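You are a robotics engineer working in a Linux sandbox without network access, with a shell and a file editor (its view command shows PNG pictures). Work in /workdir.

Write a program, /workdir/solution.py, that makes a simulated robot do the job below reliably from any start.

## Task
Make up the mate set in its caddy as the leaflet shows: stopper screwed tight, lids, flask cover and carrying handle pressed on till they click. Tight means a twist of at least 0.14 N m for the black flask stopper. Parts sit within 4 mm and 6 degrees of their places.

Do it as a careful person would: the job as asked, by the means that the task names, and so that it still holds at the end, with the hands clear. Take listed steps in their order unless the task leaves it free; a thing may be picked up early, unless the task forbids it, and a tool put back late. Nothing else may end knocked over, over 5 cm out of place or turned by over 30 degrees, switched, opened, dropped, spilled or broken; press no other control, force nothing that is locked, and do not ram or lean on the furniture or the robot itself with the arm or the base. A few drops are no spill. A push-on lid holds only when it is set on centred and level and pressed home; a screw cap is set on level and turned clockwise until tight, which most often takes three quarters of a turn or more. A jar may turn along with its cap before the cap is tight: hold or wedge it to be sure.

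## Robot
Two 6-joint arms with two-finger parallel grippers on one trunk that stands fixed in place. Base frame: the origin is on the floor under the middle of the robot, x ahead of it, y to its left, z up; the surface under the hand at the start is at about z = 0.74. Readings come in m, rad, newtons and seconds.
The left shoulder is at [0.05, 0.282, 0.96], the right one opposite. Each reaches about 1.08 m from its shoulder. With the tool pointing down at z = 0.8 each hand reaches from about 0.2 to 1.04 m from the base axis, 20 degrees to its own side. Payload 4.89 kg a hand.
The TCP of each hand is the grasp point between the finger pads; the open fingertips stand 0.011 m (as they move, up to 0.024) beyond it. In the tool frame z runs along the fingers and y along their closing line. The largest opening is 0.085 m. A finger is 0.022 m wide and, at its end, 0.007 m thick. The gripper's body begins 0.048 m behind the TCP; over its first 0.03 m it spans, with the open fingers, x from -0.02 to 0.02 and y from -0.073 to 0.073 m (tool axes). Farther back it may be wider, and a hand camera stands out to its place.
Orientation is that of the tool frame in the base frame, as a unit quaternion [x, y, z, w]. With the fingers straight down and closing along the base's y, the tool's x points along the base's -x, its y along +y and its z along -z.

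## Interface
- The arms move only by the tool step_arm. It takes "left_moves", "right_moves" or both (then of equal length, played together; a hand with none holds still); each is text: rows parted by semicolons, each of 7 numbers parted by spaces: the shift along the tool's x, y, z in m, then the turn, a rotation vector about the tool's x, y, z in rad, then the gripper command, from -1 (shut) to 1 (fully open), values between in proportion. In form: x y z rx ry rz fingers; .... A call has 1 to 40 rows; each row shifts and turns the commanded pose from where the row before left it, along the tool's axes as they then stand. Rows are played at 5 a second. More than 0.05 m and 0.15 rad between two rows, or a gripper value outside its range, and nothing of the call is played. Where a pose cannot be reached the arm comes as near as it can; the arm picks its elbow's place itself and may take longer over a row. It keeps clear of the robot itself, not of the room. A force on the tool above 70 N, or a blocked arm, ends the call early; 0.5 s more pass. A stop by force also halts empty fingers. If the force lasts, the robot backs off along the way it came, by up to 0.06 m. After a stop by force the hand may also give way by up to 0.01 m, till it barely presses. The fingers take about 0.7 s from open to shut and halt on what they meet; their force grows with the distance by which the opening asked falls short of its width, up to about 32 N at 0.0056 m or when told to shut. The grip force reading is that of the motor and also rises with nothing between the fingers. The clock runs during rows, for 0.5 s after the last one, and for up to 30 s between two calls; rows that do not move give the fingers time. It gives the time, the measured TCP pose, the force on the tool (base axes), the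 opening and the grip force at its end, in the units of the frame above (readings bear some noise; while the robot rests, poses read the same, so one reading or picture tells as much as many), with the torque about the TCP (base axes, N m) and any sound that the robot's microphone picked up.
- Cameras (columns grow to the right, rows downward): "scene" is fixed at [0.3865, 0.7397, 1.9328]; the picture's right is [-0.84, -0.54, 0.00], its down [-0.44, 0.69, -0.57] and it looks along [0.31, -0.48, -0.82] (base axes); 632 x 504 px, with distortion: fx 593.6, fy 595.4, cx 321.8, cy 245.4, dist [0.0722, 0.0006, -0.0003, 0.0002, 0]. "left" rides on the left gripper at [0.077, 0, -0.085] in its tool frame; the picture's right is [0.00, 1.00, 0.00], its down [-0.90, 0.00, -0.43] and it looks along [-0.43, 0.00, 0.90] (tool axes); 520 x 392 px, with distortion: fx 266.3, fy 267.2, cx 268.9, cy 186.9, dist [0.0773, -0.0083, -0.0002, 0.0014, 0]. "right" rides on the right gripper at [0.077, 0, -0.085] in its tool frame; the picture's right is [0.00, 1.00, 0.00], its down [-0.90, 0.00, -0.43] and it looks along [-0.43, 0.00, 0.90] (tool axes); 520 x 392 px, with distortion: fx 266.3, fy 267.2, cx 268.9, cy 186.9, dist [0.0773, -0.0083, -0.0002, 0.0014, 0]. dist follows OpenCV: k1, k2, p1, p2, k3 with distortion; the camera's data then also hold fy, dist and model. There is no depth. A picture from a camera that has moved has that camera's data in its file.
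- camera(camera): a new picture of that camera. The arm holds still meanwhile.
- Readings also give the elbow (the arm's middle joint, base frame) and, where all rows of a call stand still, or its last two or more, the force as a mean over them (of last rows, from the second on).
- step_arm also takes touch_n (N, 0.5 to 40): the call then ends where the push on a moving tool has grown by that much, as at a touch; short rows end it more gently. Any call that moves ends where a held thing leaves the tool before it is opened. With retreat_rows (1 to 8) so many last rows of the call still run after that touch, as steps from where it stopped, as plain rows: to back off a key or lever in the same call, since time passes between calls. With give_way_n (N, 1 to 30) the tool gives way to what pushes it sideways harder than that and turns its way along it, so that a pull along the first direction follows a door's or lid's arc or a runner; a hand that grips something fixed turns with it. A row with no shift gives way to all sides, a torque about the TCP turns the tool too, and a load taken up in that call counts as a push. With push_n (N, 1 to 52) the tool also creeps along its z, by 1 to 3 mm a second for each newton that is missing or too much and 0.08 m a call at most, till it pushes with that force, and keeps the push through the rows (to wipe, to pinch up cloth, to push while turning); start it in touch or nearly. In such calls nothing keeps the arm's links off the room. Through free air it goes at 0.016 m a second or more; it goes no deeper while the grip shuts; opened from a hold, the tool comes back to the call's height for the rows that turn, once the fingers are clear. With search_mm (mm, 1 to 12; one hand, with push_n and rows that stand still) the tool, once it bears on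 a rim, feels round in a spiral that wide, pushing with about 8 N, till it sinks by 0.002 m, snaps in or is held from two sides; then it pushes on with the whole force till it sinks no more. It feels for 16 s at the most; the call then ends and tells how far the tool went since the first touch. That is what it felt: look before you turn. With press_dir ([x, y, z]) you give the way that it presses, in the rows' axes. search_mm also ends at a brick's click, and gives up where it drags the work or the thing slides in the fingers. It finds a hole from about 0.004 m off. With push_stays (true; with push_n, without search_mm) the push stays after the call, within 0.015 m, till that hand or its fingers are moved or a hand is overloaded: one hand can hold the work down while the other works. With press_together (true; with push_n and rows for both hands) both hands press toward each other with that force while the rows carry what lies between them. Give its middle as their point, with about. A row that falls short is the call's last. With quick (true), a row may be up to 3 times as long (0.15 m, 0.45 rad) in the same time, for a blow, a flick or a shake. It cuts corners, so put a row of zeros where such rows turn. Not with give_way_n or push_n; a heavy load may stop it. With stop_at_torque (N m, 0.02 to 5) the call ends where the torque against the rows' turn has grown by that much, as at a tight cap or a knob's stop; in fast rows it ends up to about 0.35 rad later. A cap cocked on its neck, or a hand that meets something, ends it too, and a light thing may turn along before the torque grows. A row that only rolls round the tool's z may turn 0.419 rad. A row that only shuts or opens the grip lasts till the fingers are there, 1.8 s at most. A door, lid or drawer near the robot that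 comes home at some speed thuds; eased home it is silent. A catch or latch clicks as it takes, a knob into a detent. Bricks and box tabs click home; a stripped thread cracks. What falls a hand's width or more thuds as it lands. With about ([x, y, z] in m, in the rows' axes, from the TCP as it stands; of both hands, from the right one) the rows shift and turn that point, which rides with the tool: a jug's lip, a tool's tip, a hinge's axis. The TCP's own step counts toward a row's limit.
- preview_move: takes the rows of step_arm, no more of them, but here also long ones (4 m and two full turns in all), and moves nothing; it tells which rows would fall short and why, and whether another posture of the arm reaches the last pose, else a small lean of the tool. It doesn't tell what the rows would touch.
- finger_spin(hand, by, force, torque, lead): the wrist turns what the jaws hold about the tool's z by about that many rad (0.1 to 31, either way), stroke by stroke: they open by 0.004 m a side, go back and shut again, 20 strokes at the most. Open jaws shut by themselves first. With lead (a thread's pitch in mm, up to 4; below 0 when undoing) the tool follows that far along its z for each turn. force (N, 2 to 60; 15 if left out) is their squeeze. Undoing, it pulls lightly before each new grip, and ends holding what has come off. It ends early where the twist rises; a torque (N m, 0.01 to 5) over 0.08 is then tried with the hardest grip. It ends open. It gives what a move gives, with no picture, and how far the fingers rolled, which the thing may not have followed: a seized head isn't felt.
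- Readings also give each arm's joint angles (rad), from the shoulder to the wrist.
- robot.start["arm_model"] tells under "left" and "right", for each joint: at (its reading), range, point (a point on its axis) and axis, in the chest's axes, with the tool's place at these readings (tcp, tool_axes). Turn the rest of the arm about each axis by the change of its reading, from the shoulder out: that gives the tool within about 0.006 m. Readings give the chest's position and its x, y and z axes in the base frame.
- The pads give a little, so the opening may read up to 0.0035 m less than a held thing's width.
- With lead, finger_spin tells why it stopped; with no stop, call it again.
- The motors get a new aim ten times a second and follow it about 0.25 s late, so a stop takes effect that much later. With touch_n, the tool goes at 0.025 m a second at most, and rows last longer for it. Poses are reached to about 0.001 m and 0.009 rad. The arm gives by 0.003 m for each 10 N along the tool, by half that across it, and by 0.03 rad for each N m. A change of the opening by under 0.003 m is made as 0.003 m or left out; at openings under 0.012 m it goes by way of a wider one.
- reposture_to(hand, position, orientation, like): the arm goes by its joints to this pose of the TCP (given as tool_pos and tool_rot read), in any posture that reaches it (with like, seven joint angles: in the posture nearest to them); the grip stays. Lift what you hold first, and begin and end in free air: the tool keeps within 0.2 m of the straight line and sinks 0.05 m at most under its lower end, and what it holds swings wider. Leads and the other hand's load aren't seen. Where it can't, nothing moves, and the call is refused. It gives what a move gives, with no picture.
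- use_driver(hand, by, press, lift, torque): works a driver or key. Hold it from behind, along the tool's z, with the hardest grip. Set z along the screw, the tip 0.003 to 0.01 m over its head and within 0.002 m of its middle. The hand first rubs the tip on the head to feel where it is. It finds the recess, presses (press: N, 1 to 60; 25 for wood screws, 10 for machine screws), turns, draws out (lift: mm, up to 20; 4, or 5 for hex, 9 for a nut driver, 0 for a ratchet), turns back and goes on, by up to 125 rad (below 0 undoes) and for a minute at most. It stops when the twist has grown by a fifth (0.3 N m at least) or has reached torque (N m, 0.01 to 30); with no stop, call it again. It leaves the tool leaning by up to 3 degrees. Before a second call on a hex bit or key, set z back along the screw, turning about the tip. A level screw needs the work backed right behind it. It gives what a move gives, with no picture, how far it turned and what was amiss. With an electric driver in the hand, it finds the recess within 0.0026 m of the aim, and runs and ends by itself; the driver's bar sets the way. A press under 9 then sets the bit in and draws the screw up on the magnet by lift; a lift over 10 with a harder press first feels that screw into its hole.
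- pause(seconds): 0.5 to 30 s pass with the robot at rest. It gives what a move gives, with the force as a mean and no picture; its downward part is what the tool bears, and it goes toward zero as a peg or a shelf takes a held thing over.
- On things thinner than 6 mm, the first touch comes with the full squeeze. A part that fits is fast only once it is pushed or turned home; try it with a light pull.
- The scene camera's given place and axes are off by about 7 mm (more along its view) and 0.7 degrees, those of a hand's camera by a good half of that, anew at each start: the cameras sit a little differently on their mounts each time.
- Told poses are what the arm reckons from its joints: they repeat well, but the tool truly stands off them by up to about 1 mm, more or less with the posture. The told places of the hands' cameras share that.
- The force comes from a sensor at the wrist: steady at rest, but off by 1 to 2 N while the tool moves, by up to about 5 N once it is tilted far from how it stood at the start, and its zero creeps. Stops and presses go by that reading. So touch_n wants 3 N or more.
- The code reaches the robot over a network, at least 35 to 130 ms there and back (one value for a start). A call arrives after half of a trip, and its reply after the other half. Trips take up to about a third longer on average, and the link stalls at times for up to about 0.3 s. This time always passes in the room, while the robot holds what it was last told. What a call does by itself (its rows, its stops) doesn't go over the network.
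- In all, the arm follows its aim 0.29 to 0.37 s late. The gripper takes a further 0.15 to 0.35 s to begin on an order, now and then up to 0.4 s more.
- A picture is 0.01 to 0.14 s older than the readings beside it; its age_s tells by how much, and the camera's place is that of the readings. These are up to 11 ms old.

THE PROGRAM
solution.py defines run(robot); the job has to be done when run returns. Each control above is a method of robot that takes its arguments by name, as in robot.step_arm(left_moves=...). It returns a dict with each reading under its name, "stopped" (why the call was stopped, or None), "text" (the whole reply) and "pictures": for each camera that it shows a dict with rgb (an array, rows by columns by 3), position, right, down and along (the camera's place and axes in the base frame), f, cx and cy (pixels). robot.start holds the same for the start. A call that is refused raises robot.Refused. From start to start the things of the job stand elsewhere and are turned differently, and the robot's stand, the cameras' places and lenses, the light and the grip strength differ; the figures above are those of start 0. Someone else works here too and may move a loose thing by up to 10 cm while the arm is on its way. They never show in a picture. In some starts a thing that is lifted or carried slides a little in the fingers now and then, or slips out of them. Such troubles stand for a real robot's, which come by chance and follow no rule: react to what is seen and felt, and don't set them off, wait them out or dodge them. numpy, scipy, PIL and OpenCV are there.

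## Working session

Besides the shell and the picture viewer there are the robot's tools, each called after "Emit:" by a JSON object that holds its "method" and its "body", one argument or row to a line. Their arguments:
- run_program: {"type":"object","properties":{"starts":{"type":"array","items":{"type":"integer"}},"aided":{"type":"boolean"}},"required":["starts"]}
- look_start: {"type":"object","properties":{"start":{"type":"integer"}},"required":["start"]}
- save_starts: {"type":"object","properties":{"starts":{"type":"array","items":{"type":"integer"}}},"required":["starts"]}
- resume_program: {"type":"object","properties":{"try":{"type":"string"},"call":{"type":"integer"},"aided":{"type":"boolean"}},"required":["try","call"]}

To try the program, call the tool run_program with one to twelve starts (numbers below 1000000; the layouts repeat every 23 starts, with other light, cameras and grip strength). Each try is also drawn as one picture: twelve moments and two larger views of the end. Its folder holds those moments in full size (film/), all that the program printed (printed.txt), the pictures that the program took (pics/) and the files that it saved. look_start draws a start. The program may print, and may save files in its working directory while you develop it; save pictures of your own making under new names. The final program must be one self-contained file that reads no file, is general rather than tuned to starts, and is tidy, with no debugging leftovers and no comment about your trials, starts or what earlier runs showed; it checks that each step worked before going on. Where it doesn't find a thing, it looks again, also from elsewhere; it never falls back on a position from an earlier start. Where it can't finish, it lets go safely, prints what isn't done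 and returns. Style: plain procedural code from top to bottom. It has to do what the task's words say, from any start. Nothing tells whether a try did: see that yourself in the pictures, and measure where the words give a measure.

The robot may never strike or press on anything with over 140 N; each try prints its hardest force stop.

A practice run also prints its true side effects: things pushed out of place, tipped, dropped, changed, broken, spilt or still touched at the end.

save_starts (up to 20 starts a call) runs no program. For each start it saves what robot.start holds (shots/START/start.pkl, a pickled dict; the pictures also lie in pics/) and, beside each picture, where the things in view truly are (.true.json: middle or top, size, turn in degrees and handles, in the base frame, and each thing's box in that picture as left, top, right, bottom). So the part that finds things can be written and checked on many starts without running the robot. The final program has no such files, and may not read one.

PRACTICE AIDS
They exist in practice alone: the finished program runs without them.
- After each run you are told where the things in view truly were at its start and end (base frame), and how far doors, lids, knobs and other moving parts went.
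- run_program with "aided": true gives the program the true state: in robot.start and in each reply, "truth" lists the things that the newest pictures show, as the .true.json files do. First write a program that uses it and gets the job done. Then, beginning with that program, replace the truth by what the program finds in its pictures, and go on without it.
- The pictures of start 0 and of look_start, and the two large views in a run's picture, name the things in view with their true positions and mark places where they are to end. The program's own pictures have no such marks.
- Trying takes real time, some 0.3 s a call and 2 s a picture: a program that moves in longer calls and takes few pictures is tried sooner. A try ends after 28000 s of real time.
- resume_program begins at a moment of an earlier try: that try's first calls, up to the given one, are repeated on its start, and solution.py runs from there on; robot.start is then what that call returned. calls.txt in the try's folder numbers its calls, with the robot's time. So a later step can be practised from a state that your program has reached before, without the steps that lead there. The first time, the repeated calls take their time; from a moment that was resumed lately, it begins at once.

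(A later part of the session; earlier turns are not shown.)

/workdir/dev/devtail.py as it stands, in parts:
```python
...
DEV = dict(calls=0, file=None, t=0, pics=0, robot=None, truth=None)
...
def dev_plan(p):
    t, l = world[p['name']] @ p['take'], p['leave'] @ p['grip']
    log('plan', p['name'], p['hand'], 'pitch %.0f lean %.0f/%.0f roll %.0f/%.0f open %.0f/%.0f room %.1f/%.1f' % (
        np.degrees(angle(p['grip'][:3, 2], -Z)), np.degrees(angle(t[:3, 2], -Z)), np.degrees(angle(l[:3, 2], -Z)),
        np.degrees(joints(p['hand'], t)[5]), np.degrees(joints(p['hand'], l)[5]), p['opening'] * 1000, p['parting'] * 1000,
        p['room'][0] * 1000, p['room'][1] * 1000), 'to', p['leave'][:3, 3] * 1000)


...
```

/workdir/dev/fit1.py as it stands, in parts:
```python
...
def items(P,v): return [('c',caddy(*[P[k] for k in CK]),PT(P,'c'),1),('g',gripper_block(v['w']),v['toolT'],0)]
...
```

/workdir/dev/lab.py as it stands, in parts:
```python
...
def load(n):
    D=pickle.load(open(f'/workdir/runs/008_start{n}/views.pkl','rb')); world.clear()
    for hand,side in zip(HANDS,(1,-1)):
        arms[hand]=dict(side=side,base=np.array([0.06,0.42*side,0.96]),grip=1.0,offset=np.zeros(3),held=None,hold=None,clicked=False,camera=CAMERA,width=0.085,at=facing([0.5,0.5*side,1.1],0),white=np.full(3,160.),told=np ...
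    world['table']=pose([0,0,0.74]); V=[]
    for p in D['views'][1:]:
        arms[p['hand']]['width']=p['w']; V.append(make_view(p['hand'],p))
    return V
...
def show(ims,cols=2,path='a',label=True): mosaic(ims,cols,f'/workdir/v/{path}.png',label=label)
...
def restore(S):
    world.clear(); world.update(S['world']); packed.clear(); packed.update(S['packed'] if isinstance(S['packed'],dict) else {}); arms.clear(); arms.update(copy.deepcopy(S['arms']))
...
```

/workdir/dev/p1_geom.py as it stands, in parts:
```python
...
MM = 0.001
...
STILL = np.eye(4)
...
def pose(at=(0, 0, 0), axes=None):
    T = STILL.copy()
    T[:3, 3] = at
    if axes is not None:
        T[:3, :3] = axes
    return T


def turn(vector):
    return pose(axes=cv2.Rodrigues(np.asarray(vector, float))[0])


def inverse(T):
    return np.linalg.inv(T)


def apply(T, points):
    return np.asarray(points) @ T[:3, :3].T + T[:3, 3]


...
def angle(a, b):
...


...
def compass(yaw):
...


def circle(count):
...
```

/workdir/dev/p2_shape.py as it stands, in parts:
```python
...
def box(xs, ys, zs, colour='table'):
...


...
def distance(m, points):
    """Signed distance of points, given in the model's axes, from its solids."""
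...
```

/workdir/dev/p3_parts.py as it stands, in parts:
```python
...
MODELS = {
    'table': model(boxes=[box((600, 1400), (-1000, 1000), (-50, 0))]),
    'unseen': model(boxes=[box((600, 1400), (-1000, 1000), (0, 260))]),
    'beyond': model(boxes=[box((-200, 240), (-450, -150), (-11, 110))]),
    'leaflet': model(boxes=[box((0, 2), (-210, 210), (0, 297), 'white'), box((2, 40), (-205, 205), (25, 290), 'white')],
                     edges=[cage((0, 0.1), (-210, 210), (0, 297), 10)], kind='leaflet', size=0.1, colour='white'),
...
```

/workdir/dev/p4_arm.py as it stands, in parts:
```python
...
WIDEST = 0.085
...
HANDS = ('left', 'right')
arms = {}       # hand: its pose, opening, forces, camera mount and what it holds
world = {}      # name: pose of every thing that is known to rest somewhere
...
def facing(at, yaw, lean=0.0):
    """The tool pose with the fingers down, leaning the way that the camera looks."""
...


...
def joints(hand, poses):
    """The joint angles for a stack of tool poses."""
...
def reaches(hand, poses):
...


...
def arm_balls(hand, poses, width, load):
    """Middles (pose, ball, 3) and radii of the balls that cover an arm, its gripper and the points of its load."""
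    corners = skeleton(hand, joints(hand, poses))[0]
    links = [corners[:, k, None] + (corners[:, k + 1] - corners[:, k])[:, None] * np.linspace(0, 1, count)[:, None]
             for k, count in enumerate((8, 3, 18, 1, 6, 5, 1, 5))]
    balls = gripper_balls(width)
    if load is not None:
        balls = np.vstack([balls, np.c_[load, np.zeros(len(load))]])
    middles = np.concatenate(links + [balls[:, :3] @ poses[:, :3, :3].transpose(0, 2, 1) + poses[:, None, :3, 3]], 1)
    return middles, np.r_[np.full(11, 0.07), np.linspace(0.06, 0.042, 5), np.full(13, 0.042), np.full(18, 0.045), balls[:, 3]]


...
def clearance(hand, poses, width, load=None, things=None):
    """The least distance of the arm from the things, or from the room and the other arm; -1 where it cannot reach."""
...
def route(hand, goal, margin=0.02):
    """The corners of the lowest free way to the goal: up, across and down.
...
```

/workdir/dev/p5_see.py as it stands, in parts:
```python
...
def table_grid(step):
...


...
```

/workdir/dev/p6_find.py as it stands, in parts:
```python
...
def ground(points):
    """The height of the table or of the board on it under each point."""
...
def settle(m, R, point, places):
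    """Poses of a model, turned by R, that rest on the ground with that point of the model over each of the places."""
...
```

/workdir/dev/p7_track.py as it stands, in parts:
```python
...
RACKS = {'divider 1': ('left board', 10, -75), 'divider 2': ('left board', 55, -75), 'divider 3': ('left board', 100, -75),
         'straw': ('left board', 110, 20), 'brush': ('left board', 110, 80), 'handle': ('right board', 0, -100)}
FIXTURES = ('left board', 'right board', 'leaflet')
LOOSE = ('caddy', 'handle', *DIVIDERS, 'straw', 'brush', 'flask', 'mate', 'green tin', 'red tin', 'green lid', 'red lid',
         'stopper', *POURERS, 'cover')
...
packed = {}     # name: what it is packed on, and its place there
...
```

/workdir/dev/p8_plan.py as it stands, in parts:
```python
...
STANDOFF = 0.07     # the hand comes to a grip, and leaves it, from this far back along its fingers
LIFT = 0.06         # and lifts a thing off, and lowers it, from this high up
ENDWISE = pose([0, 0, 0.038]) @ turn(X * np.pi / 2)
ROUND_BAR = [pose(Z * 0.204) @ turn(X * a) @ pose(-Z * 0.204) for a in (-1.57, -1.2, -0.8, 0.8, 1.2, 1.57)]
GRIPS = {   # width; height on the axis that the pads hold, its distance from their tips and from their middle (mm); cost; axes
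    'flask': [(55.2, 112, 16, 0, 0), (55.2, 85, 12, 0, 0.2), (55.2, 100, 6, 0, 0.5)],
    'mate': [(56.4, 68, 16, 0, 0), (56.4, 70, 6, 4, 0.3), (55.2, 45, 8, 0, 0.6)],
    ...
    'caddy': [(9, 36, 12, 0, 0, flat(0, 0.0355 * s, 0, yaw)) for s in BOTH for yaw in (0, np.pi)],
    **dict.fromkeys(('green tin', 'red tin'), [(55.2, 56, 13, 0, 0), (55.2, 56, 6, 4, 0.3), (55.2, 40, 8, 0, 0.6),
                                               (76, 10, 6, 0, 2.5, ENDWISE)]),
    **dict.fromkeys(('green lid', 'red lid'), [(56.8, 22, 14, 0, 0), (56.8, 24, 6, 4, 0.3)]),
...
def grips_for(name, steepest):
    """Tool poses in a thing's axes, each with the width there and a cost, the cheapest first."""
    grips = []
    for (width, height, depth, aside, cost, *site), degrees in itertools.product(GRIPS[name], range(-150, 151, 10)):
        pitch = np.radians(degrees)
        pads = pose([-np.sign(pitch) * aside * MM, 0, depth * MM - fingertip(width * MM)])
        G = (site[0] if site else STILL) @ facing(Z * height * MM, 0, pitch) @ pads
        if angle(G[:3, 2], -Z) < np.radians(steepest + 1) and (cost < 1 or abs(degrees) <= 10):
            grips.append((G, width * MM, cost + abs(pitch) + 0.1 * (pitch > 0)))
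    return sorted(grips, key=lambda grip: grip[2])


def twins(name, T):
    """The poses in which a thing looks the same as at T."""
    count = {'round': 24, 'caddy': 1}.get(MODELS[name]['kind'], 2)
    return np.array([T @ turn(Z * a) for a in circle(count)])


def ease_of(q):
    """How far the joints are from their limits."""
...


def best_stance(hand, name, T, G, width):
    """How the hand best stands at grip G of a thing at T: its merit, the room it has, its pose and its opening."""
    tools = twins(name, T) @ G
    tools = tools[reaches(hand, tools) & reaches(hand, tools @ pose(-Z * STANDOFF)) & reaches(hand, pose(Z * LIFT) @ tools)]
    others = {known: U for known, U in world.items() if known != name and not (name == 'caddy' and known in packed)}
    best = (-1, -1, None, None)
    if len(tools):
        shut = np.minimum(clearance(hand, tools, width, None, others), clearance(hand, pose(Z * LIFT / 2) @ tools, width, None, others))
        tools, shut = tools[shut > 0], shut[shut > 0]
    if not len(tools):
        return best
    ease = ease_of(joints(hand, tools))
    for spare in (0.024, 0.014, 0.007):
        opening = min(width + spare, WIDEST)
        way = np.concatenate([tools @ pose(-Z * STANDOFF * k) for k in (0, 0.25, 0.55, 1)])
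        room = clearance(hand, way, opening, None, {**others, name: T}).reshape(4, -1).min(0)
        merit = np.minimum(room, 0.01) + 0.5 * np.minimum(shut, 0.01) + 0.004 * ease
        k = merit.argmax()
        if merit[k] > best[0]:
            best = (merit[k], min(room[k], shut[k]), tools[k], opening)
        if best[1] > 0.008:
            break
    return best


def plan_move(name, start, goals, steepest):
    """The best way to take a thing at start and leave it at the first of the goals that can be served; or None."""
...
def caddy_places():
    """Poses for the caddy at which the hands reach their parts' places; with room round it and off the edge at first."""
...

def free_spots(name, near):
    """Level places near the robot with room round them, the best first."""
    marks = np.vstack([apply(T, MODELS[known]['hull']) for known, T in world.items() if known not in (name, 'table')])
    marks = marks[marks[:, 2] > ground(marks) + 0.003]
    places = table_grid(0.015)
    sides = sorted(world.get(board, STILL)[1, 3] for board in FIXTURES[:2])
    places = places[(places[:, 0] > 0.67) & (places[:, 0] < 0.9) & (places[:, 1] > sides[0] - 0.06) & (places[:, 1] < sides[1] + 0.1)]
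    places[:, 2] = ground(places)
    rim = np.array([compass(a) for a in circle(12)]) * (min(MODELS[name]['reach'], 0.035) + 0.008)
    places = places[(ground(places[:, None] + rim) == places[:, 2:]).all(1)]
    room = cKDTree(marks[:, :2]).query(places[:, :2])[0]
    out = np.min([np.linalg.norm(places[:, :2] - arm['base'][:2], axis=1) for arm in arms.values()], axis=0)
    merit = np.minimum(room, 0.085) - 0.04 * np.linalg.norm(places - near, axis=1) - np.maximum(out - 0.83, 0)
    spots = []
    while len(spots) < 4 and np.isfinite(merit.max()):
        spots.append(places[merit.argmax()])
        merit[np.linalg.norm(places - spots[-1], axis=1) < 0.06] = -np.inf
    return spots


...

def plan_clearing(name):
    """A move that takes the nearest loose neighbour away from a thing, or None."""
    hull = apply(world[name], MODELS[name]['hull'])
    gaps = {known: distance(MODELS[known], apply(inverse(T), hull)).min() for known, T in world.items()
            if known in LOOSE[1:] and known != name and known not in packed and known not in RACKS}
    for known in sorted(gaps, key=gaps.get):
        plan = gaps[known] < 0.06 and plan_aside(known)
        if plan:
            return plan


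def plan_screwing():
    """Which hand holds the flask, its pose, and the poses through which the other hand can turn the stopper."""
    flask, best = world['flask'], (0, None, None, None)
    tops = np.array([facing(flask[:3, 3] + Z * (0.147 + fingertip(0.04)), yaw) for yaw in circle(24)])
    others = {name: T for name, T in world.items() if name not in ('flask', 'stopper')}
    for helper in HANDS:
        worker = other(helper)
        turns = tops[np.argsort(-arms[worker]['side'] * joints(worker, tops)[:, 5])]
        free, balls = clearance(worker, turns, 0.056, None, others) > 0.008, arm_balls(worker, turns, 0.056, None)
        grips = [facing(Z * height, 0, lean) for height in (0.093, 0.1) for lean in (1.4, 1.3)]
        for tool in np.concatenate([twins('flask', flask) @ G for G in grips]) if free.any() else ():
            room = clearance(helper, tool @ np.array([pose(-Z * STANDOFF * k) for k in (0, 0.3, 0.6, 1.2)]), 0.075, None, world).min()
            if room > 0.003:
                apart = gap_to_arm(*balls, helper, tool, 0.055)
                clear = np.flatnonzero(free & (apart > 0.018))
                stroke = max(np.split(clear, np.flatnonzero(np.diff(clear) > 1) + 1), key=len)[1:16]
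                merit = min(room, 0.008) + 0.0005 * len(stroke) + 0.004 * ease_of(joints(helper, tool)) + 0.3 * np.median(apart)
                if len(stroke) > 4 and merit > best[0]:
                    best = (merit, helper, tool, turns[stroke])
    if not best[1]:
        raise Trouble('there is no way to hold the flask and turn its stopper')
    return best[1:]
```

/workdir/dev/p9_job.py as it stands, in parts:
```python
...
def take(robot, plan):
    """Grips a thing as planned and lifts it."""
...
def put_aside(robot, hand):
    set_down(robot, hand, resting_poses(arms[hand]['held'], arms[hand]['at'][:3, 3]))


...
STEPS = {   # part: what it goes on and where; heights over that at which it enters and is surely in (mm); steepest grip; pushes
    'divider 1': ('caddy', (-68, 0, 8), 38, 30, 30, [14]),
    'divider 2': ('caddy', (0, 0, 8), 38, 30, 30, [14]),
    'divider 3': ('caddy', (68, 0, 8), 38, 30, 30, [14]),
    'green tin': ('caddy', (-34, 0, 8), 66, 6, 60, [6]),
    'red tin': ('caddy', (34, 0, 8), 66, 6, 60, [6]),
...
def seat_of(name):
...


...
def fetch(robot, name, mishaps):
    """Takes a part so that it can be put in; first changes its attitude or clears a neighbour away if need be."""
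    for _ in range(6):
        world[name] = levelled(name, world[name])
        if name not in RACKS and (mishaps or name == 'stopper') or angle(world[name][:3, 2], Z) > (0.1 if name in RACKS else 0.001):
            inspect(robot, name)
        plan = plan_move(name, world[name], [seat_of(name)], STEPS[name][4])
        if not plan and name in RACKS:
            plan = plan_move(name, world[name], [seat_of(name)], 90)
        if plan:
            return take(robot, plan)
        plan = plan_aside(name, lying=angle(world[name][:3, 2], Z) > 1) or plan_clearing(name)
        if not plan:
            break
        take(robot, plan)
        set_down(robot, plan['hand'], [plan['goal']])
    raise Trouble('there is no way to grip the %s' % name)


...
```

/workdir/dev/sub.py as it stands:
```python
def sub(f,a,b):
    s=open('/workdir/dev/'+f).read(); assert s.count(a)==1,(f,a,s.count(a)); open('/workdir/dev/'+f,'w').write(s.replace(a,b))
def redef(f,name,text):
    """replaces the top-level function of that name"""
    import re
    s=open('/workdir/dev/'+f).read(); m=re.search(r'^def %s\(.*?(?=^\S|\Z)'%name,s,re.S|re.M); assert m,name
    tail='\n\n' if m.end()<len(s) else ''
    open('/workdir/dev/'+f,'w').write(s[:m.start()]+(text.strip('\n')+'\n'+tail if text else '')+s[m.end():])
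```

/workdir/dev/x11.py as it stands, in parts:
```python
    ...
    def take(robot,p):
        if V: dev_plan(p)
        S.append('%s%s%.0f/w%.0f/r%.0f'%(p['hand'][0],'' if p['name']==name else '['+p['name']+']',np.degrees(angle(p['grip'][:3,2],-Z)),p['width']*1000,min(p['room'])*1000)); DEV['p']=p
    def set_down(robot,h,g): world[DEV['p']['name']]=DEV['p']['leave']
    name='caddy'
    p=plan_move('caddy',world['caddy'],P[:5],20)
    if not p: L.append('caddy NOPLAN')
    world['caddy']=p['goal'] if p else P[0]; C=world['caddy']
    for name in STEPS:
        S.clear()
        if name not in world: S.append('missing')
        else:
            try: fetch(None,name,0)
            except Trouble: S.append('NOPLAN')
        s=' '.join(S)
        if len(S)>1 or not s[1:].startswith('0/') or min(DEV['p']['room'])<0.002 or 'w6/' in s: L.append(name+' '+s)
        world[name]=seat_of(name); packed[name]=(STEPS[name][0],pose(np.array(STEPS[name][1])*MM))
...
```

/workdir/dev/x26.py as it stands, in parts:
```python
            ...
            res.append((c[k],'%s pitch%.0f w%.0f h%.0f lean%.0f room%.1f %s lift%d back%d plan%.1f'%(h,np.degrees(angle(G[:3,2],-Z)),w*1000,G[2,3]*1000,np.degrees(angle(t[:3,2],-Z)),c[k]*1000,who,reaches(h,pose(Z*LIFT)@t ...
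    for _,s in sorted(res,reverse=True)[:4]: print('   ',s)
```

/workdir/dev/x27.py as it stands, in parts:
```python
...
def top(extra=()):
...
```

View /workdir/v/a.png

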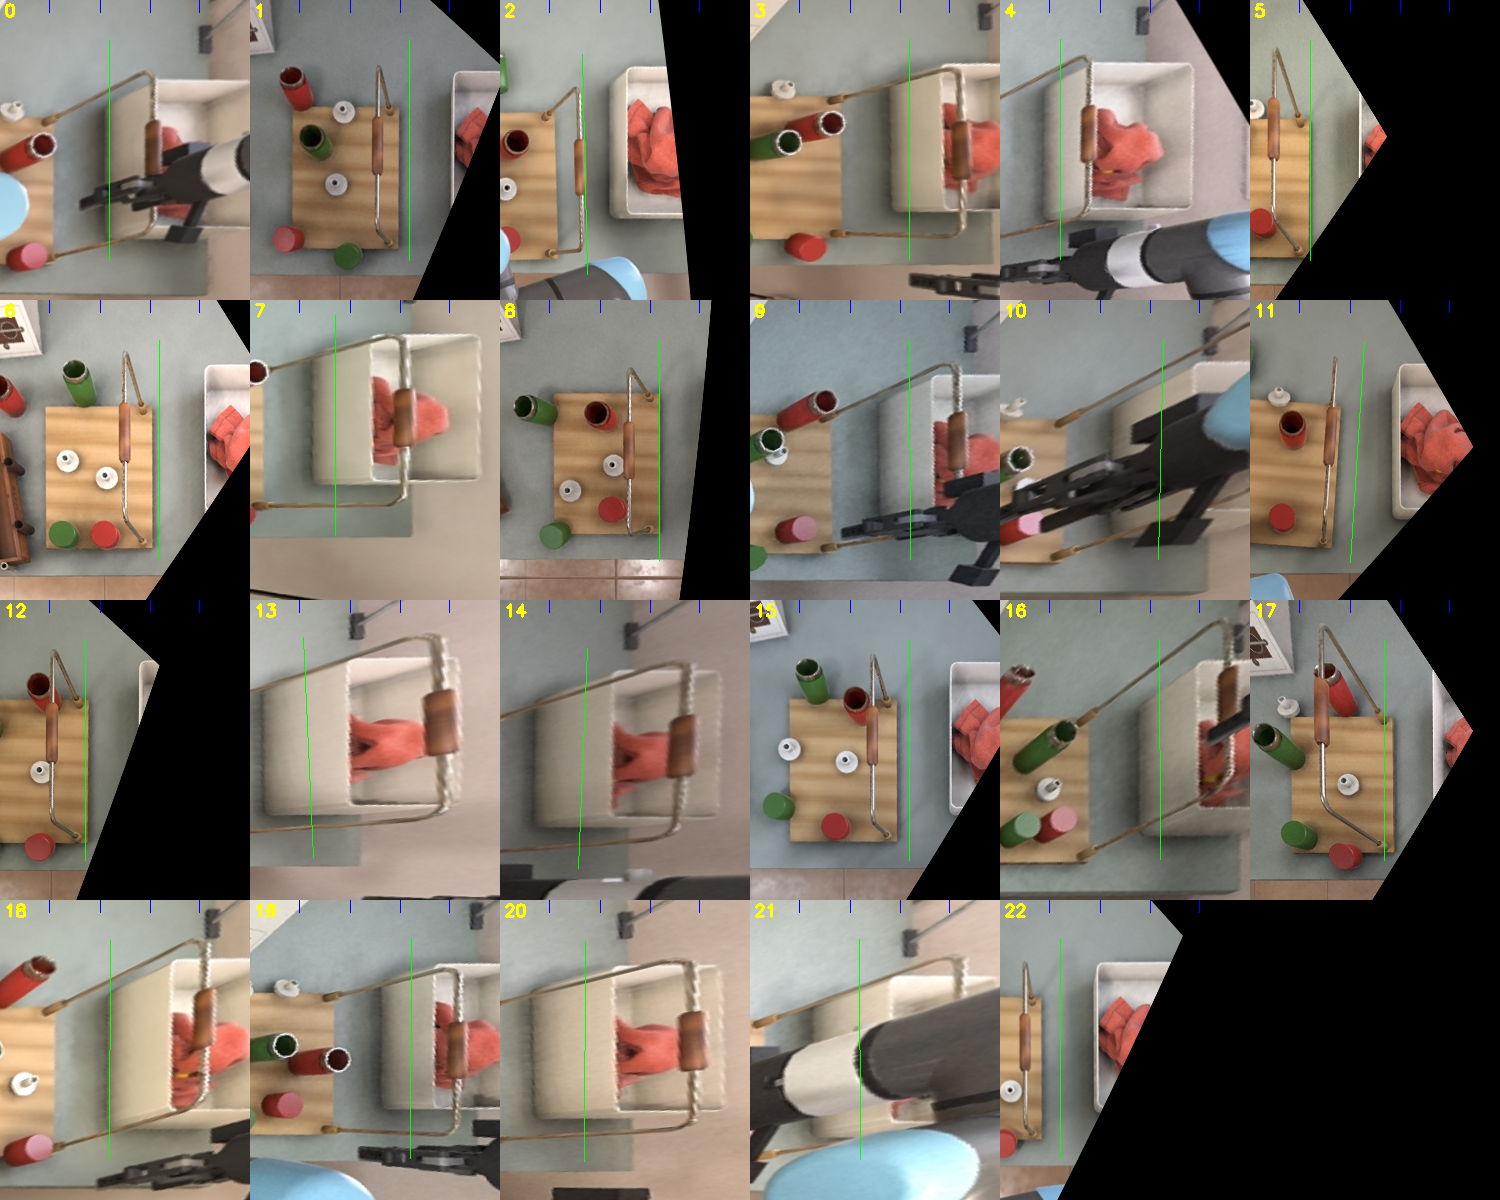

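```bash
cd /workdir/dev; export OMP_NUM_THREADS=1 OPENBLAS_NUM_THREADS=1; python - <<'EOF'
exec(open('/workdir/dev/sub.py').read())
sub('p3_parts.py',"box((-200, 240), (-450, -150), (-11, 110))","box((-170, 220), (-480, -205), (-11, 105))")
sub('p8_plan.py',"(55.2, 85, 12, 0, 0.2), (55.2, 100, 6, 0, 0.5)]","(55.2, 85, 12, 0, 0.2), (55.2, 100, 6, 0, 0.5), (55.2, 50, 8, 0, 0.9)]")
sub('p8_plan.py',"""(55.2, 40, 8, 0, 0.6),
                                               (76,""","""(55.2, 40, 8, 0, 0.6),
                                               (55.2, 22, 5, 0, 0.9), (76,""")
EOF
sed -i 's/\[:4\]: print/[:7]: print/' x26.py; python x26.py 71:green-tin 80:green-tin 51:pourer-1 89:flask; time python x11.py 71 80 51 60 89
```

```text
71:green-tin [1036.1 -203.1  767.5] axis [99.8  5.8  0. ] {'table': 0, 'right board': 41}
    right pitch130 w55 h51 lean40 room-0.0 red tin lift1 back1 plan-1000.0
    right pitch120 w55 h14 lean45 room-1.3 table lift1 back1 plan-1000.0
    right pitch130 w55 h50 lean40 room-1.6 red tin lift1 back1 plan-1000.0
    right pitch140 w55 h48 lean50 room-3.6 red tin lift1 back1 plan-1000.0
    right pitch130 w55 h12 lean54 room-4.4 table lift1 back1 plan-1000.0
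    right pitch130 w55 h12 lean54 room-5.2 red tin lift1 back1 plan-1000.0
    right pitch140 w55 h51 lean50 room-6.2 right board lift1 back1 plan-1000.0
80:green-tin [1080.5 -169.4  767.5] axis [ 98.5 -17.2   0. ] {'table': 0, 'right board': 39, 'pourer 2': 54}
    right pitch130 w55 h12 lean40 room9.0 handle lift1 back1 plan-1000.0
    right pitch140 w55 h10 lean50 room5.7 handle lift1 back1 plan5.7
    right pitch140 w55 h31 lean50 room-0.4 handle lift1 back1 plan-1000.0
    right pitch130 w55 h12 lean40 room-1.1 pourer 1 lift1 back1 plan-1000.0
    right pitch120 w55 h14 lean45 room-1.3 table lift1 back1 plan-1000.0
    right pitch120 w55 h14 lean45 room-1.3 table lift1 back1 plan-1000.0
    right pitch110 w55 h17 lean44 room-2.3 pourer 2 lift1 back1 plan-1000.0
51:pourer-1 [1012.8 -162.2  753.2] axis [  0.  -0. 100.] {'table': 0, 'right board': -1}
    right pitch40 w18 h37 lean40 room8.3 handle lift1 back1 plan-1000.0
    right pitch40 w18 h33 lean40 room7.0 table lift1 back1 plan-1000.0
    right pitch60 w18 h33 lean60 room-0.4 caddy lift1 back1 plan-1000.0
    right pitch40 w49 h23 lean40 room-0.6 table lift1 back1 plan-1000.0
    right pitch50 w18 h31 lean50 room-2.1 handle lift1 back1 plan-1000.0
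    right pitch50 w18 h36 lean50 room-2.3 right board lift1 back1 plan-1000.0
    right pitch50 w18 h36 lean50 room-3.2 handle lift1 back1 plan-1000.0
89:flask [1067.7  360.3  767.5] axis [99.9  3.5  0. ] {'table': 0, 'left board': 36, 'leaflet': -1}
    left pitch110 w55 h46 lean20 room16.2 table lift1 back1 plan12.0
    left pitch120 w55 h44 lean30 room15.1 table lift1 back1 plan9.2
    left pitch130 w55 h42 lean40 room12.2 left board lift1 back1 plan5.8
    left pitch140 w55 h41 lean53 room2.7 table lift1 back1 plan-1000.0
    left pitch130 w55 h42 lean46 room0.6 table lift1 back1 plan-1000.0
    left pitch120 w55 h81 lean36 room-0.5 leaflet lift1 back1 plan-1000.0
    left pitch130 w55 h80 lean41 room-1.6 leaflet lift1 back1 plan-1000.0
71 4s 356 [710.  70.] y-90 green tin NOPLAN; flask l70/w55/r4 l0/w55/r12; screw l z841 az-45 n15
80 4s 368 [740.  50.] y-81 green tin r140/w55/r6 l30/w55/r1; flask l30/w55/r10; screw l z841 az-36 n15; pourer 1 r10/w18/r5; pourer 2 NOPLAN
51 3s 90 [690. 120.] y90 green tin l30/w55/r1; red tin r10/w55/r3; screw r z841 az45 n15; pourer 1 NOPLAN
60 6s 225 [720.  90.] y-73 green tin l20/w55/r2; red tin r40/w55/r4; stopper l50/w40/r5 l0/w40/r9; screw l z841 az-28 n15
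89 5s 280 [730.  80.] y-73 red tin r60/w55/r8 l0/w55/r5; flask l110/w55/r6 l40/w55/r6; stopper l10/w40/r6; screw l z841 az-28 n15; pourer 2 r10/w18/r5
real	0m22.579s
user	0m22.179s
sys	0m0.344s
```

```bash
cd /workdir/dev; export OMP_NUM_THREADS=1 OPENBLAS_NUM_THREADS=1; python - <<'EOF'
exec(open('/workdir/dev/sub.py').read())
sub('p8_plan.py',"range(-150, 151, 10)","range(-150, 151, 5)")
sub('p8_plan.py',"(cost < 1 or abs(degrees) <= 10)","(cost < 1 or abs(degrees) <= 40)")
sub('p8_plan.py',"{'round': 24, 'caddy': 1}","{'round': 96, 'caddy': 1}")
sub('p8_plan.py',"""reaches(hand, pose(Z * LIFT) @ tools)]
""","""reaches(hand, pose(Z * LIFT) @ tools)]
    tools = tools[::len(tools) // 25 + 1]
""")
sub('p8_plan.py',"twins('flask', flask) @ G for","twins('flask', flask)[::4] @ G for")
sub('p8_plan.py',"""ROUND_BAR = [pose(Z * 0.204) @ turn(X * a) @ pose(-Z * 0.204) for a in (-1.57, -1.2, -0.8, 0.8, 1.2, 1.57)]""",
"""ROUND_BAR = [pose(Z * 0.204) @ turn(X * a) @ pose(-Z * 0.204) for a in (-1.57, -0.8, 0.8, 1.57)]""")
redef('p8_plan.py','free_spots','')
redef('p8_plan.py','resting_poses','''
def free_poses(name, R, near, count):
    """Poses in which a thing, turned by R, rests on level ground within easy reach and with room round it; the best first."""
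    m, places = MODELS[name], table_grid(0.015)
    right, left = sorted(world.get(board, STILL)[1, 3] for board in FIXTURES[:2])
    places = places[(places[:, 0] > 0.67) & (places[:, 0] < 0.95) & (places[:, 1] > right - 0.06) & (places[:, 1] < left + 0.1)]
    poses = settle(m, R, m['centre'], places)
    points = m['hull'][::len(m['hull']) // 60 + 1] @ R[:3, :3].T + poses[:, None, :3, 3]
    under = ground(np.concatenate([points + compass(a) * 0.008 for a in circle(4)], 1))
    others = {known: T for known, T in world.items() if known not in (name, 'table')}
    marks = np.vstack([apply(T, MODELS[known]['hull']) for known, T in others.items()])
    marks = marks[marks[:, 2] > ground(marks) + 0.003]
    room = cKDTree(marks[:, :2]).query(points[..., :2])[0].min(1)
    out = np.min([np.linalg.norm(places[:, :2] - arm['base'][:2], axis=1) for arm in arms.values()], axis=0)
    merit = np.minimum(room, 0.06) - 0.04 * np.linalg.norm((places - near)[:, :2], axis=1) - np.maximum(out - 0.83, 0)
    merit[(np.ptp(under, axis=1) > 0) | (room < 0.01) | (points[..., 0].min(1) < 0.63)] = -np.inf
    found = []
    while len(found) < count and np.isfinite(merit.max()):
        found.append(poses[merit.argmax()])
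        merit[np.linalg.norm(places - places[merit.argmax()], axis=1) < 0.06] = -np.inf
    return found


def resting_poses(name, near):
    """Poses in which a thing can be left: upright, or else lying with its top towards the robot."""
    poses = [] if name in RACKS else free_poses(name, STILL, near, 6)
    for a in (0, -0.7, 0.7, -1.57, 1.57):
        R = turn(Z * (a - np.pi / 2)) @ turn(X * np.pi / 2) if name == 'handle' else turn(Z * a) @ turn(-Y * np.pi / 2)
        poses += free_poses(name, R, near, 3)
    return poses
''')
redef('p8_plan.py','plan_aside','''
def plan_aside(name):
    return plan_move(name, world[name], resting_poses(name, world[name][:3, 3]), 150)


def plan_fetch(name):
    """The move that takes a part to its seat, or else one that leaves it handier; or None."""
    for steepest in [STEPS[name][4]] + [90] * (name in RACKS):
        plan = plan_move(name, world[name], [seat_of(name)], steepest)
        if plan:
            return dict(plan, direct=True)
    return plan_aside(name)
''')
redef('p8_plan.py','plan_clearing','''
def plan_clearing(name):
    """A move that takes away a loose thing which keeps the hands from a part; or None."""
    hull, lifted = apply(world[name], MODELS[name]['hull']), {}
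    loose = [known for known in LOOSE[1:] if known in world and known != name and known not in packed]
    loose.sort(key=lambda known: distance(MODELS[known], apply(inverse(world[known]), hull)).min() + 0.15 * (known in RACKS))
    for known in loose:
        lifted[known] = world.pop(known)
        if plan_fetch(name):
            break
    world.update(lifted)
    return next(filter(None, map(plan_aside, reversed(lifted))), None)
''')
sub('p9_job.py',"""        plan = plan_move(name, world[name], [seat_of(name)], STEPS[name][4])
        if not plan and name in RACKS:
            plan = plan_move(name, world[name], [seat_of(name)], 90)
        if plan:
            return take(robot, plan)
        plan = plan_aside(name, lying=angle(world[name][:3, 2], Z) > 1) or plan_clearing(name)
        if not plan:
            break
        take(robot, plan)
""","""        plan = plan_fetch(name) or plan_clearing(name)
        if not plan:
            break
        take(robot, plan)
        if 'direct' in plan:
            return
""")
EOF
sed -i "s/min(p\['room'\])\*1000)); DEV/min(p['room'])*1000)+('' if 'direct' in p else '>T%.0f'%np.degrees(angle(p['goal'][:3,2],Z)))); DEV/" x11.py
(python x11.py 23 70 71 49 27 51 75 30 54 55 79 80 > /tmp/o1 2>&1 & python x11.py 35 13 60 84 16 63 18 88 89 44 45 > /tmp/o2 2>&1; wait); cat /tmp/o1 /tmp/o2
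```

```text
23 5s 424 [740.  50.] y99 green tin r35/w55/r1; red tin r10/w55/r3; screw r z848 az9 n15; pourer 1 r55/w18/r2>T0 r0/w18/r6; pourer 2 r5/w18/r5; red lid r5/w57/r3
70 3s 233 [740. -40.] y-107 red tin r35/w55/r1; flask l25/w55/r11; screw l z848 az-17 n15; pourer 2 r5/w18/r5
71 25s 356 [710.  70.] y-90 green tin r[handle]90/w20/r3>T90 r115/w55/r7>T90 r35/w55/r1; flask l60/w55/r3; screw l z841 az-45 n15; handle l90/w20/r4
49 5s 101 [740. -50.] y73 screw r z841 az28 n15; pourer 1 r15/w18/r4; pourer 2 r45/w18/r3>T0 r0/w18/r6; straw l5/w7/r10
27 4s 63 [690. 130.] y90 green tin r5/w55/r4; screw r z841 az45 n15; pourer 2 r40/w18/r3>T0 r0/w18/r6
51 60s 90 [690. 120.] y90 green tin l30/w55/r1; red tin r5/w55/r4; screw r z841 az45 n15; pourer 1 r[red lid]0/w57/r8>T0 r[red lid]0/w57/r8>T0 r[red lid]0/w57/r8>T0 r[red lid]0/w57/r8>T0 r[red lid]0/w57/r8>T0 r[red lid]0/w57/r8>T0 NOPLAN
75 10s 363 [740. -40.] y73 green tin r30/w55/r1; red tin r15/w55/r3; stopper l115/w28/r1>T90 l55/w40/r8>T0 l0/w40/r9; screw r z841 az43 n15; straw l5/w7/r10
30 4s 121 [690. 120.] y90 divider 3 l5/w69/r4; green tin l50/w55/r1; red tin r15/w55/r3; screw r z841 az45 n15; green lid l10/w57/r3; straw l10/w7/r12; brush l10/w12/r12
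54 3s 326 [740. -40.] y-107 green tin r5/w55/r4; screw l z848 az-17 n15
55 4s 314 [740. -50.] y73 red tin r5/w55/r4; stopper l5/w40/r5; screw r z841 az28 n15; pourer 1 r30/w18/r3>T0 r0/w18/r6; straw l5/w7/r10
79 10s 76 [740. -40.] y-107 red tin r65/w55/r3>T0 r0/w55/r5; flask l25/w55/r9; stopper l40/w40/r7>T0 l0/w40/r9; screw l z848 az-17 n15; pourer 1 r50/w18/r3>T0 r0/w18/r6
80 9s 368 [740.  50.] y-81 green tin r130/w55/r6>T90 l30/w55/r1; flask l25/w55/r11; screw l z841 az-36 n15; pourer 1 r5/w18/r5; pourer 2 r60/w18/r2>T0 r0/w18/r6
35 3s 285 [710.  80.] y99 green tin r5/w55/r4; red tin r10/w55/r3; stopper l25/w40/r4; screw l z848 az-21 n15; straw l5/w7/r12; brush l5/w12/r12
13 3s 97 [690. 120.] y90 green tin r5/w55/r4; red tin r5/w55/r4; screw r z848 az15 n15; pourer 1 r15/w18/r4; cover l15/w55/r3
60 5s 225 [720.  90.] y-73 green tin l20/w55/r2; red tin r40/w55/r7; stopper l45/w40/r7>T0 l0/w40/r9; screw l z841 az-28 n15
84 4s 162 [740. -30.] y81 green tin r35/w55/r1; red tin r10/w55/r3; screw r z841 az36 n15; green lid l15/w57/r3; straw l5/w7/r10
16 3s 179 [720. -70.] y73 divider 1 l0/w6/r12; divider 2 l0/w6/r12; red tin r35/w55/r9; screw r z841 az43 n15; straw l5/w7/r10
63 4s 307 [740. -20.] y-99 red tin r30/w55/r9; screw l z848 az-9 n15; pourer 1 r30/w18/r3>T0 r0/w18/r6
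18 4s 575 [740.  30.] y90 divider 1 l0/w6/r12; red tin r30/w55/r7; screw l z848 az-30 n15; pourer 1 r20/w18/r4; pourer 2 r15/w18/r4
88 7s 182 [740. -50.] y-107 red tin r15/w55/r3; screw l z848 az-17 n15; pourer 1 r40/w18/r3>T0 r0/w18/r6; pourer 2 r50/w18/r3>T0 r0/w18/r6
89 8s 280 [730.  80.] y-73 red tin r50/w55/r8>T0 l0/w55/r5; flask l110/w55/r10>T90 l40/w55/r6; stopper l5/w40/r8; screw l z841 az-28 n15; pourer 2 r10/w18/r5
44 4s 342 [740.  50.] y99 red tin r40/w55/r7; flask l25/w55/r7; stopper l25/w40/r4; screw r z848 az9 n15; pourer 1 r10/w18/r5
45 8s 90 [700. 120.] y-90 green tin r5/w55/r4; red tin r15/w55/r3; flask l25/w55/r10; stopper l70/w40/r6>T0 l0/w40/r9; screw r z848 az30 n15; pourer 1 l50/w18/r3>T0 l0/w18/r6; pourer 2 r20/w18/r4
```

```bash
cd /workdir/dev; export OMP_NUM_THREADS=1 OPENBLAS_NUM_THREADS=1; python - <<'EOF'
exec(open('/workdir/dev/sub.py').read())
sub('p4_arm.py',"np.full(13, 0.042), np.full(18, 0.045)","np.full(31, 0.042)")
redef('p8_plan.py','best_stance','''
def least_room(hand, tools, shifts, width, things):
    """For each tool pose, the least room at those shifts (up, and back along the fingers) from it that the arm reaches."""
    poses = np.concatenate([pose(Z * up) @ tools @ pose(-Z * back) for up, back in shifts])
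    room = np.where(reaches(hand, poses), clearance(hand, poses, width, None, things), 0.04)
    return room.reshape(len(shifts), -1).min(0)


def best_stance(hand, name, T, G, width):
    """How the hand best stands at grip G of a thing at T: its merit, the room it has, its pose and its opening."""
    tools = twins(name, T) @ G
    tools = tools[reaches(hand, tools) & reaches(hand, tools @ pose(-Z * STANDOFF)) & reaches(hand, pose(Z * LIFT) @ tools)]
    tools = tools[::len(tools) // 25 + 1]
    others = {known: U for known, U in world.items() if known != name and not (name == 'caddy' and known in packed)}
    best, shut = (-1, -1, None, None), np.full(len(tools), 0.04)
    for shifts in ([(0, 0)], itertools.product((0.03, 0.08, 0.14), (0, STANDOFF))):
        shut = np.minimum(shut, least_room(hand, tools, list(shifts), width, others))
        tools, shut = tools[shut > 0], shut[shut > 0]
    for spare in (0.024, 0.014, 0.007) if len(tools) else ():
        opening = min(width + spare, WIDEST)
        room = least_room(hand, tools, [(0, STANDOFF * k) for k in (0, 0.25, 0.55, 1)], opening, {**others, name: T})
        merit = np.minimum(room, 0.01) + 0.5 * np.minimum(shut, 0.01) + 0.004 * ease_of(joints(hand, tools))
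        k = merit.argmax()
        if merit[k] > best[0]:
            best = (merit[k], min(room[k], shut[k]), tools[k], opening)
        if best[1] > 0.008:
            break
    return best
''')
sub('p8_plan.py',"""    poses = np.concatenate([pose(Z * up) @ tools @ pose(-Z * back) for up, back in shifts])
""","""    if not len(tools):
        return np.zeros(0)
    poses = np.concatenate([pose(Z * up) @ tools @ pose(-Z * back) for up, back in shifts])
""")
sub('p8_plan.py',"""    for known in loose:
        lifted[known] = world.pop(known)
        if plan_fetch(name):
            break
    world.update(lifted)
    return next(filter(None, map(plan_aside, reversed(lifted))), None)
""","""    for known in loose:
        lifted[known] = world.pop(known)
        if plan_fetch(name):
            world.update(lifted)
            return plan_aside(known)
    world.update(lifted)
""")
EOF
cat >> x11.py <<'EOF'
EOF
python - <<'EOF'
s=open('/workdir/dev/x11.py').read()
s=s.replace("        if V: dev_plan(p)\n","""        if V: dev_plan(p)
        h=p['hand']; a=arms[h]; home=a['at']; nm=p['name']; t=world[nm]@p['take']; l=p['leave']@p['grip']; a['width']=p['opening']; stage='in'
        try:
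            route(h,t@pose(-Z*STANDOFF)); stage='carry'; W=world.pop(nm)
            try:
                a.update(held=nm,hold=inverse(p['grip']),width=p['width'],at=pose(Z*LIFT)@t)
                route(h,pose(Z*((STEPS[nm][2]+20)*MM if 'direct' in p else 0.03))@l); stage='out'
                world[nm]=p['leave']; a.update(held=None,width=p['parting'],at=l@pose(-Z*STANDOFF)); route(h,home)
            finally: world[nm]=W
        except Trouble: S.append('NOROUTE-'+stage)
        a.update(held=None,at=home,width=0.085)
""")
s=s.replace("if len(S)>1 or not s[1:].startswith('0/') or","if len(S)>1 or 'NO' in s or np.degrees(angle(DEV['p']['grip'][:3,2],-Z))>16 or")
open('/workdir/dev/x11.py','w').write(s)
EOF
cat > allplan.sh <<'EOF'
export OMP_NUM_THREADS=1 OPENBLAS_NUM_THREADS=1; cd /workdir/dev
(python x11.py 23 70 71 49 27 51 75 30 54 55 79 > /tmp/o1 2>&1 & python x11.py 80 35 13 60 84 16 63 18 88 89 44 45 > /tmp/o2 2>&1; wait); cat /tmp/o1 /tmp/o2
EOF
bash allplan.sh
```

```text
23 13s 424 [740.  50.] y99 green tin r35/w55/r1; screw l z848 az-21 n15; pourer 1 r55/w18/r2>T0 r0/w18/r6; red lid NOROUTE-carry r5/w57/r3
70 7s 233 [740. -40.] y-107 red tin r35/w55/r1; flask l25/w55/r11; screw l z848 az-17 n15
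71 33s 356 [710.  70.] y-90 green tin r[handle]90/w20/r3>T90 r115/w55/r7>T90 r35/w55/r1; flask l60/w55/r3; screw l z841 az-45 n15; handle l90/w20/r4
49 10s 101 [740. -50.] y73 screw r z841 az28 n15; pourer 2 r45/w18/r3>T0 r0/w18/r6
27 9s 63 [690. 130.] y90 screw r z841 az45 n15; pourer 2 r40/w18/r3>T0 r0/w18/r6
51 15s 90 [690. 120.] y90 green tin l30/w55/r1; screw r z841 az45 n15; pourer 1 NOPLAN; red lid NOROUTE-in r0/w57/r3
75 15s 363 [740. -40.] y73 green tin r30/w55/r1; stopper l115/w28/r1>T90 l55/w40/r8>T0 l0/w40/r9; screw r z841 az43 n15
30 8s 121 [690. 120.] y90 green tin l50/w55/r1; screw r z841 az45 n15
54 6s 326 [740. -40.] y-107 screw l z848 az-17 n15
55 9s 314 [740. -50.] y73 screw r z841 az28 n15; pourer 1 r30/w18/r3>T0 r0/w18/r6
79 14s 76 [740. -40.] y-107 red tin r70/w55/r5>T0 r0/w55/r5; flask l25/w55/r9; stopper l40/w40/r7>T0 l0/w40/r9; screw l z848 az-17 n15; pourer 1 r50/w18/r3>T0 r0/w18/r6
80 14s 368 [740.  50.] y-81 green tin r130/w55/r6>T90 l30/w55/r1; flask l25/w55/r11; screw l z841 az-36 n15; pourer 2 r60/w18/r2>T0 r0/w18/r6
35 10s 285 [710.  80.] y99 red tin NOROUTE-in r10/w55/r3; stopper l25/w40/r4; screw l z848 az-21 n15
13 8s 97 [690. 120.] y90 screw r z848 az15 n15
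60 9s 225 [720.  90.] y-73 green tin l20/w55/r2; red tin r40/w55/r7; stopper l45/w40/r7>T0 l0/w40/r9; screw l z841 az-28 n15
84 9s 162 [740. -30.] y81 green tin r35/w55/r1; screw r z841 az36 n15
16 8s 179 [720. -70.] y73 divider 1 l0/w6/r12; divider 2 l0/w6/r12; red tin r35/w55/r9; screw r z841 az43 n15
63 9s 307 [740. -20.] y-99 red tin r30/w55/r1; screw r z848 az21 n15; pourer 1 r30/w18/r3>T0 r0/w18/r6
18 8s 575 [740.  30.] y90 divider 1 l0/w6/r12; red tin r30/w55/r6; screw l z848 az-30 n15; pourer 1 r20/w18/r4; red lid NOROUTE-in r0/w57/r2
88 11s 182 [740. -50.] y-107 screw l z848 az-17 n15; pourer 1 r40/w18/r3>T0 r0/w18/r6; pourer 2 r50/w18/r3>T0 r0/w18/r6
89 13s 280 [730.  80.] y-73 red tin r50/w55/r11>T0 l0/w55/r5; flask l110/w55/r10>T90 l40/w55/r6; screw l z841 az-28 n15
44 9s 342 [740.  50.] y99 red tin r40/w55/r8; flask l25/w55/r7; stopper l25/w40/r4; screw l z848 az-21 n15
45 11s 90 [700. 120.] y-90 flask l25/w55/r10; stopper l70/w40/r6>T0 l0/w40/r9; screw r z848 az30 n15; pourer 1 l50/w18/r3>T0 l0/w18/r6; pourer 2 r20/w18/r4
```

```bash
cd /workdir/dev; export OMP_NUM_THREADS=1 OPENBLAS_NUM_THREADS=1; cat > /tmp/a.py <<'EOF'
exec(open('/workdir/dev/x27.py').read().split("if __name__")[0])
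restore(pickle.load(open('/tmp/s51.pkl','rb')))
for h in HANDS: arms[h]['at']=facing([0.5,0.5*arms[h]['side'],1.1],0)
world['caddy']=caddy_places()[0]
name='pourer 1'
for k in STEPS:
    if k==name: break
    world[k]=seat_of(k); packed[k]=(STEPS[k][0],pose(np.array(STEPS[k][1])*MM))
H=world.pop('handle'); p=plan_fetch(name); print(p and p['room']); world['handle']=H
R=resting_poses('handle',H[:3,3]); print(len(R))
ims=[top([(p['hand'],world[name]@p['take'],p['opening'])])]
for G,w,c in grips_for('handle',150):
    s=best_stance('right','handle',H,G,w)
    if s[1]>0 and abs(G[1,2])>0.5: print(G[:3,2]*100,s[1]*1000,[round(best_stance('right','handle',T,G,w)[1]*1000) for T in R])
res=[]
for G,w,c in grips_for(name,150):
    tools=twins(name,world[name])@G; tools=tools[reaches('right',tools)]
    others={k:U for k,U in world.items() if k!=name}
    if len(tools):
        r=least_room('right',tools,[(0,0),(0.03,0),(0.08,0),(0.14,0),(0,0.07),(0.03,0.07),(0.08,0.07)],w+0.007,others); k=r.argmax(); res.append((r[k],len(res),tools[k],w))
res.sort(reverse=True)
for r,_,t,w in res[:3]: print(r*1000,np.degrees(angle(t[:3,2],-Z)),w); ims.append(top([('right',t,w)]))
show(ims,2)
EOF
python /tmp/a.py
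```

```text
(np.float64(0.004048950112029968), np.float64(0.004048950112029968))
6
[  0.  -71.7 -69.7] 12.00207060236515 [-1000, -1000, -1000, -1000, -1000, -1000]
[  0.   71.7 -69.7] 12.002070602365073 [-1000, -1000, -1000, -1000, -1000, -1000]
[ -8.7 -71.5 -69.4] 12.000217886950415 [-1000, -1000, -1000, -1000, -1000, -1000]
[ -8.7  71.5 -69.4] 12.000217886950459 [-1000, -1000, -1000, -1000, -1000, -1000]
[-17.4  70.6 -68.6] 12.00025905053345 [-1000, -1000, -1000, -1000, -1000, -1000]
[  8.7 -71.5 -69.4] 12.000217886950415 [-1000, -1000, -1000, -1000, -1000, -1000]
[  8.7  71.5 -69.4] 12.000217886950415 [-1000, -1000, -1000, -1000, -1000, -1000]
[-25.9  69.3 -67.3] 12.00219283326857 [-1000, -1000, -1000, -1000, -1000, -1000]
[ 17.4 -70.6 -68.6] 12.000259050533357 [-1000, -1000, -1000, -1000, -1000, -1000]
[ 17.4  70.6 -68.6] 12.000259050533415 [-1000, -1000, -1000, -1000, -1000, -1000]
[ 25.9 -69.3 -67.3] 12.00219283326857 [-1000, -1000, -1000, -1000, -1000, -1000]
[ 25.9  69.3 -67.3] 12.002192833268559 [-1000, -1000, -1000, -1000, -1000, -1000]
[ 34.2 -67.4 -65.5] 12.000648411779913 [-1000, -1000, -1000, -1000, -1000, -1000]
[ 34.2  67.4 -65.5] 12.000648411779961 [-1000, -1000, -1000, -1000, -1000, -1000]
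[ 42.3 -65.  -63.1] 12.011445474553984 [-1000, -1000, -1000, -1000, -1000, -1000]
[ 42.3  65.  -63.1] 12.011445474553897 [-1000, -1000, -1000, -1000, -1000, -1000]
[ 50.  -62.1 -60.3] 12.010553031453727 [-1000, -1000, -1000, -1000, -1000, -1000]
[ 50.   62.1 -60.3] 12.010553031453709 [-1000, -1000, -1000, -1000, -1000, -1000]
[-64.3 -55.  -53.4] 12.014423715431255 [-1000, -1000, -1000, -1000, -1000, -1000]
[-64.3  55.  -53.4] 12.014423715431244 [-1000, -1000, -1000, -1000, -1000, -1000]
[ 57.4 -58.8 -57.1] 12.000076069524802 [-1000, -1000, -1000, -1000, -1000, -1000]
[ 57.4  58.8 -57.1] 12.000076069524768 [-1000, -1000, -1000, -1000, -1000, -1000]
[ 64.3 -55.  -53.4] 5.275809405257688 [-1000, -1000, -1000, -1000, -1000, -1000]
[ 64.3  55.  -53.4] 5.275809405257542 [-1000, -1000, -1000, -1000, -1000, -1000]
-3.193370308884606 49.99028225186322 0.0176
-3.193370308884606 49.99028225186321 0.0176
-3.596100427537552 49.99028225186321 0.0176
```

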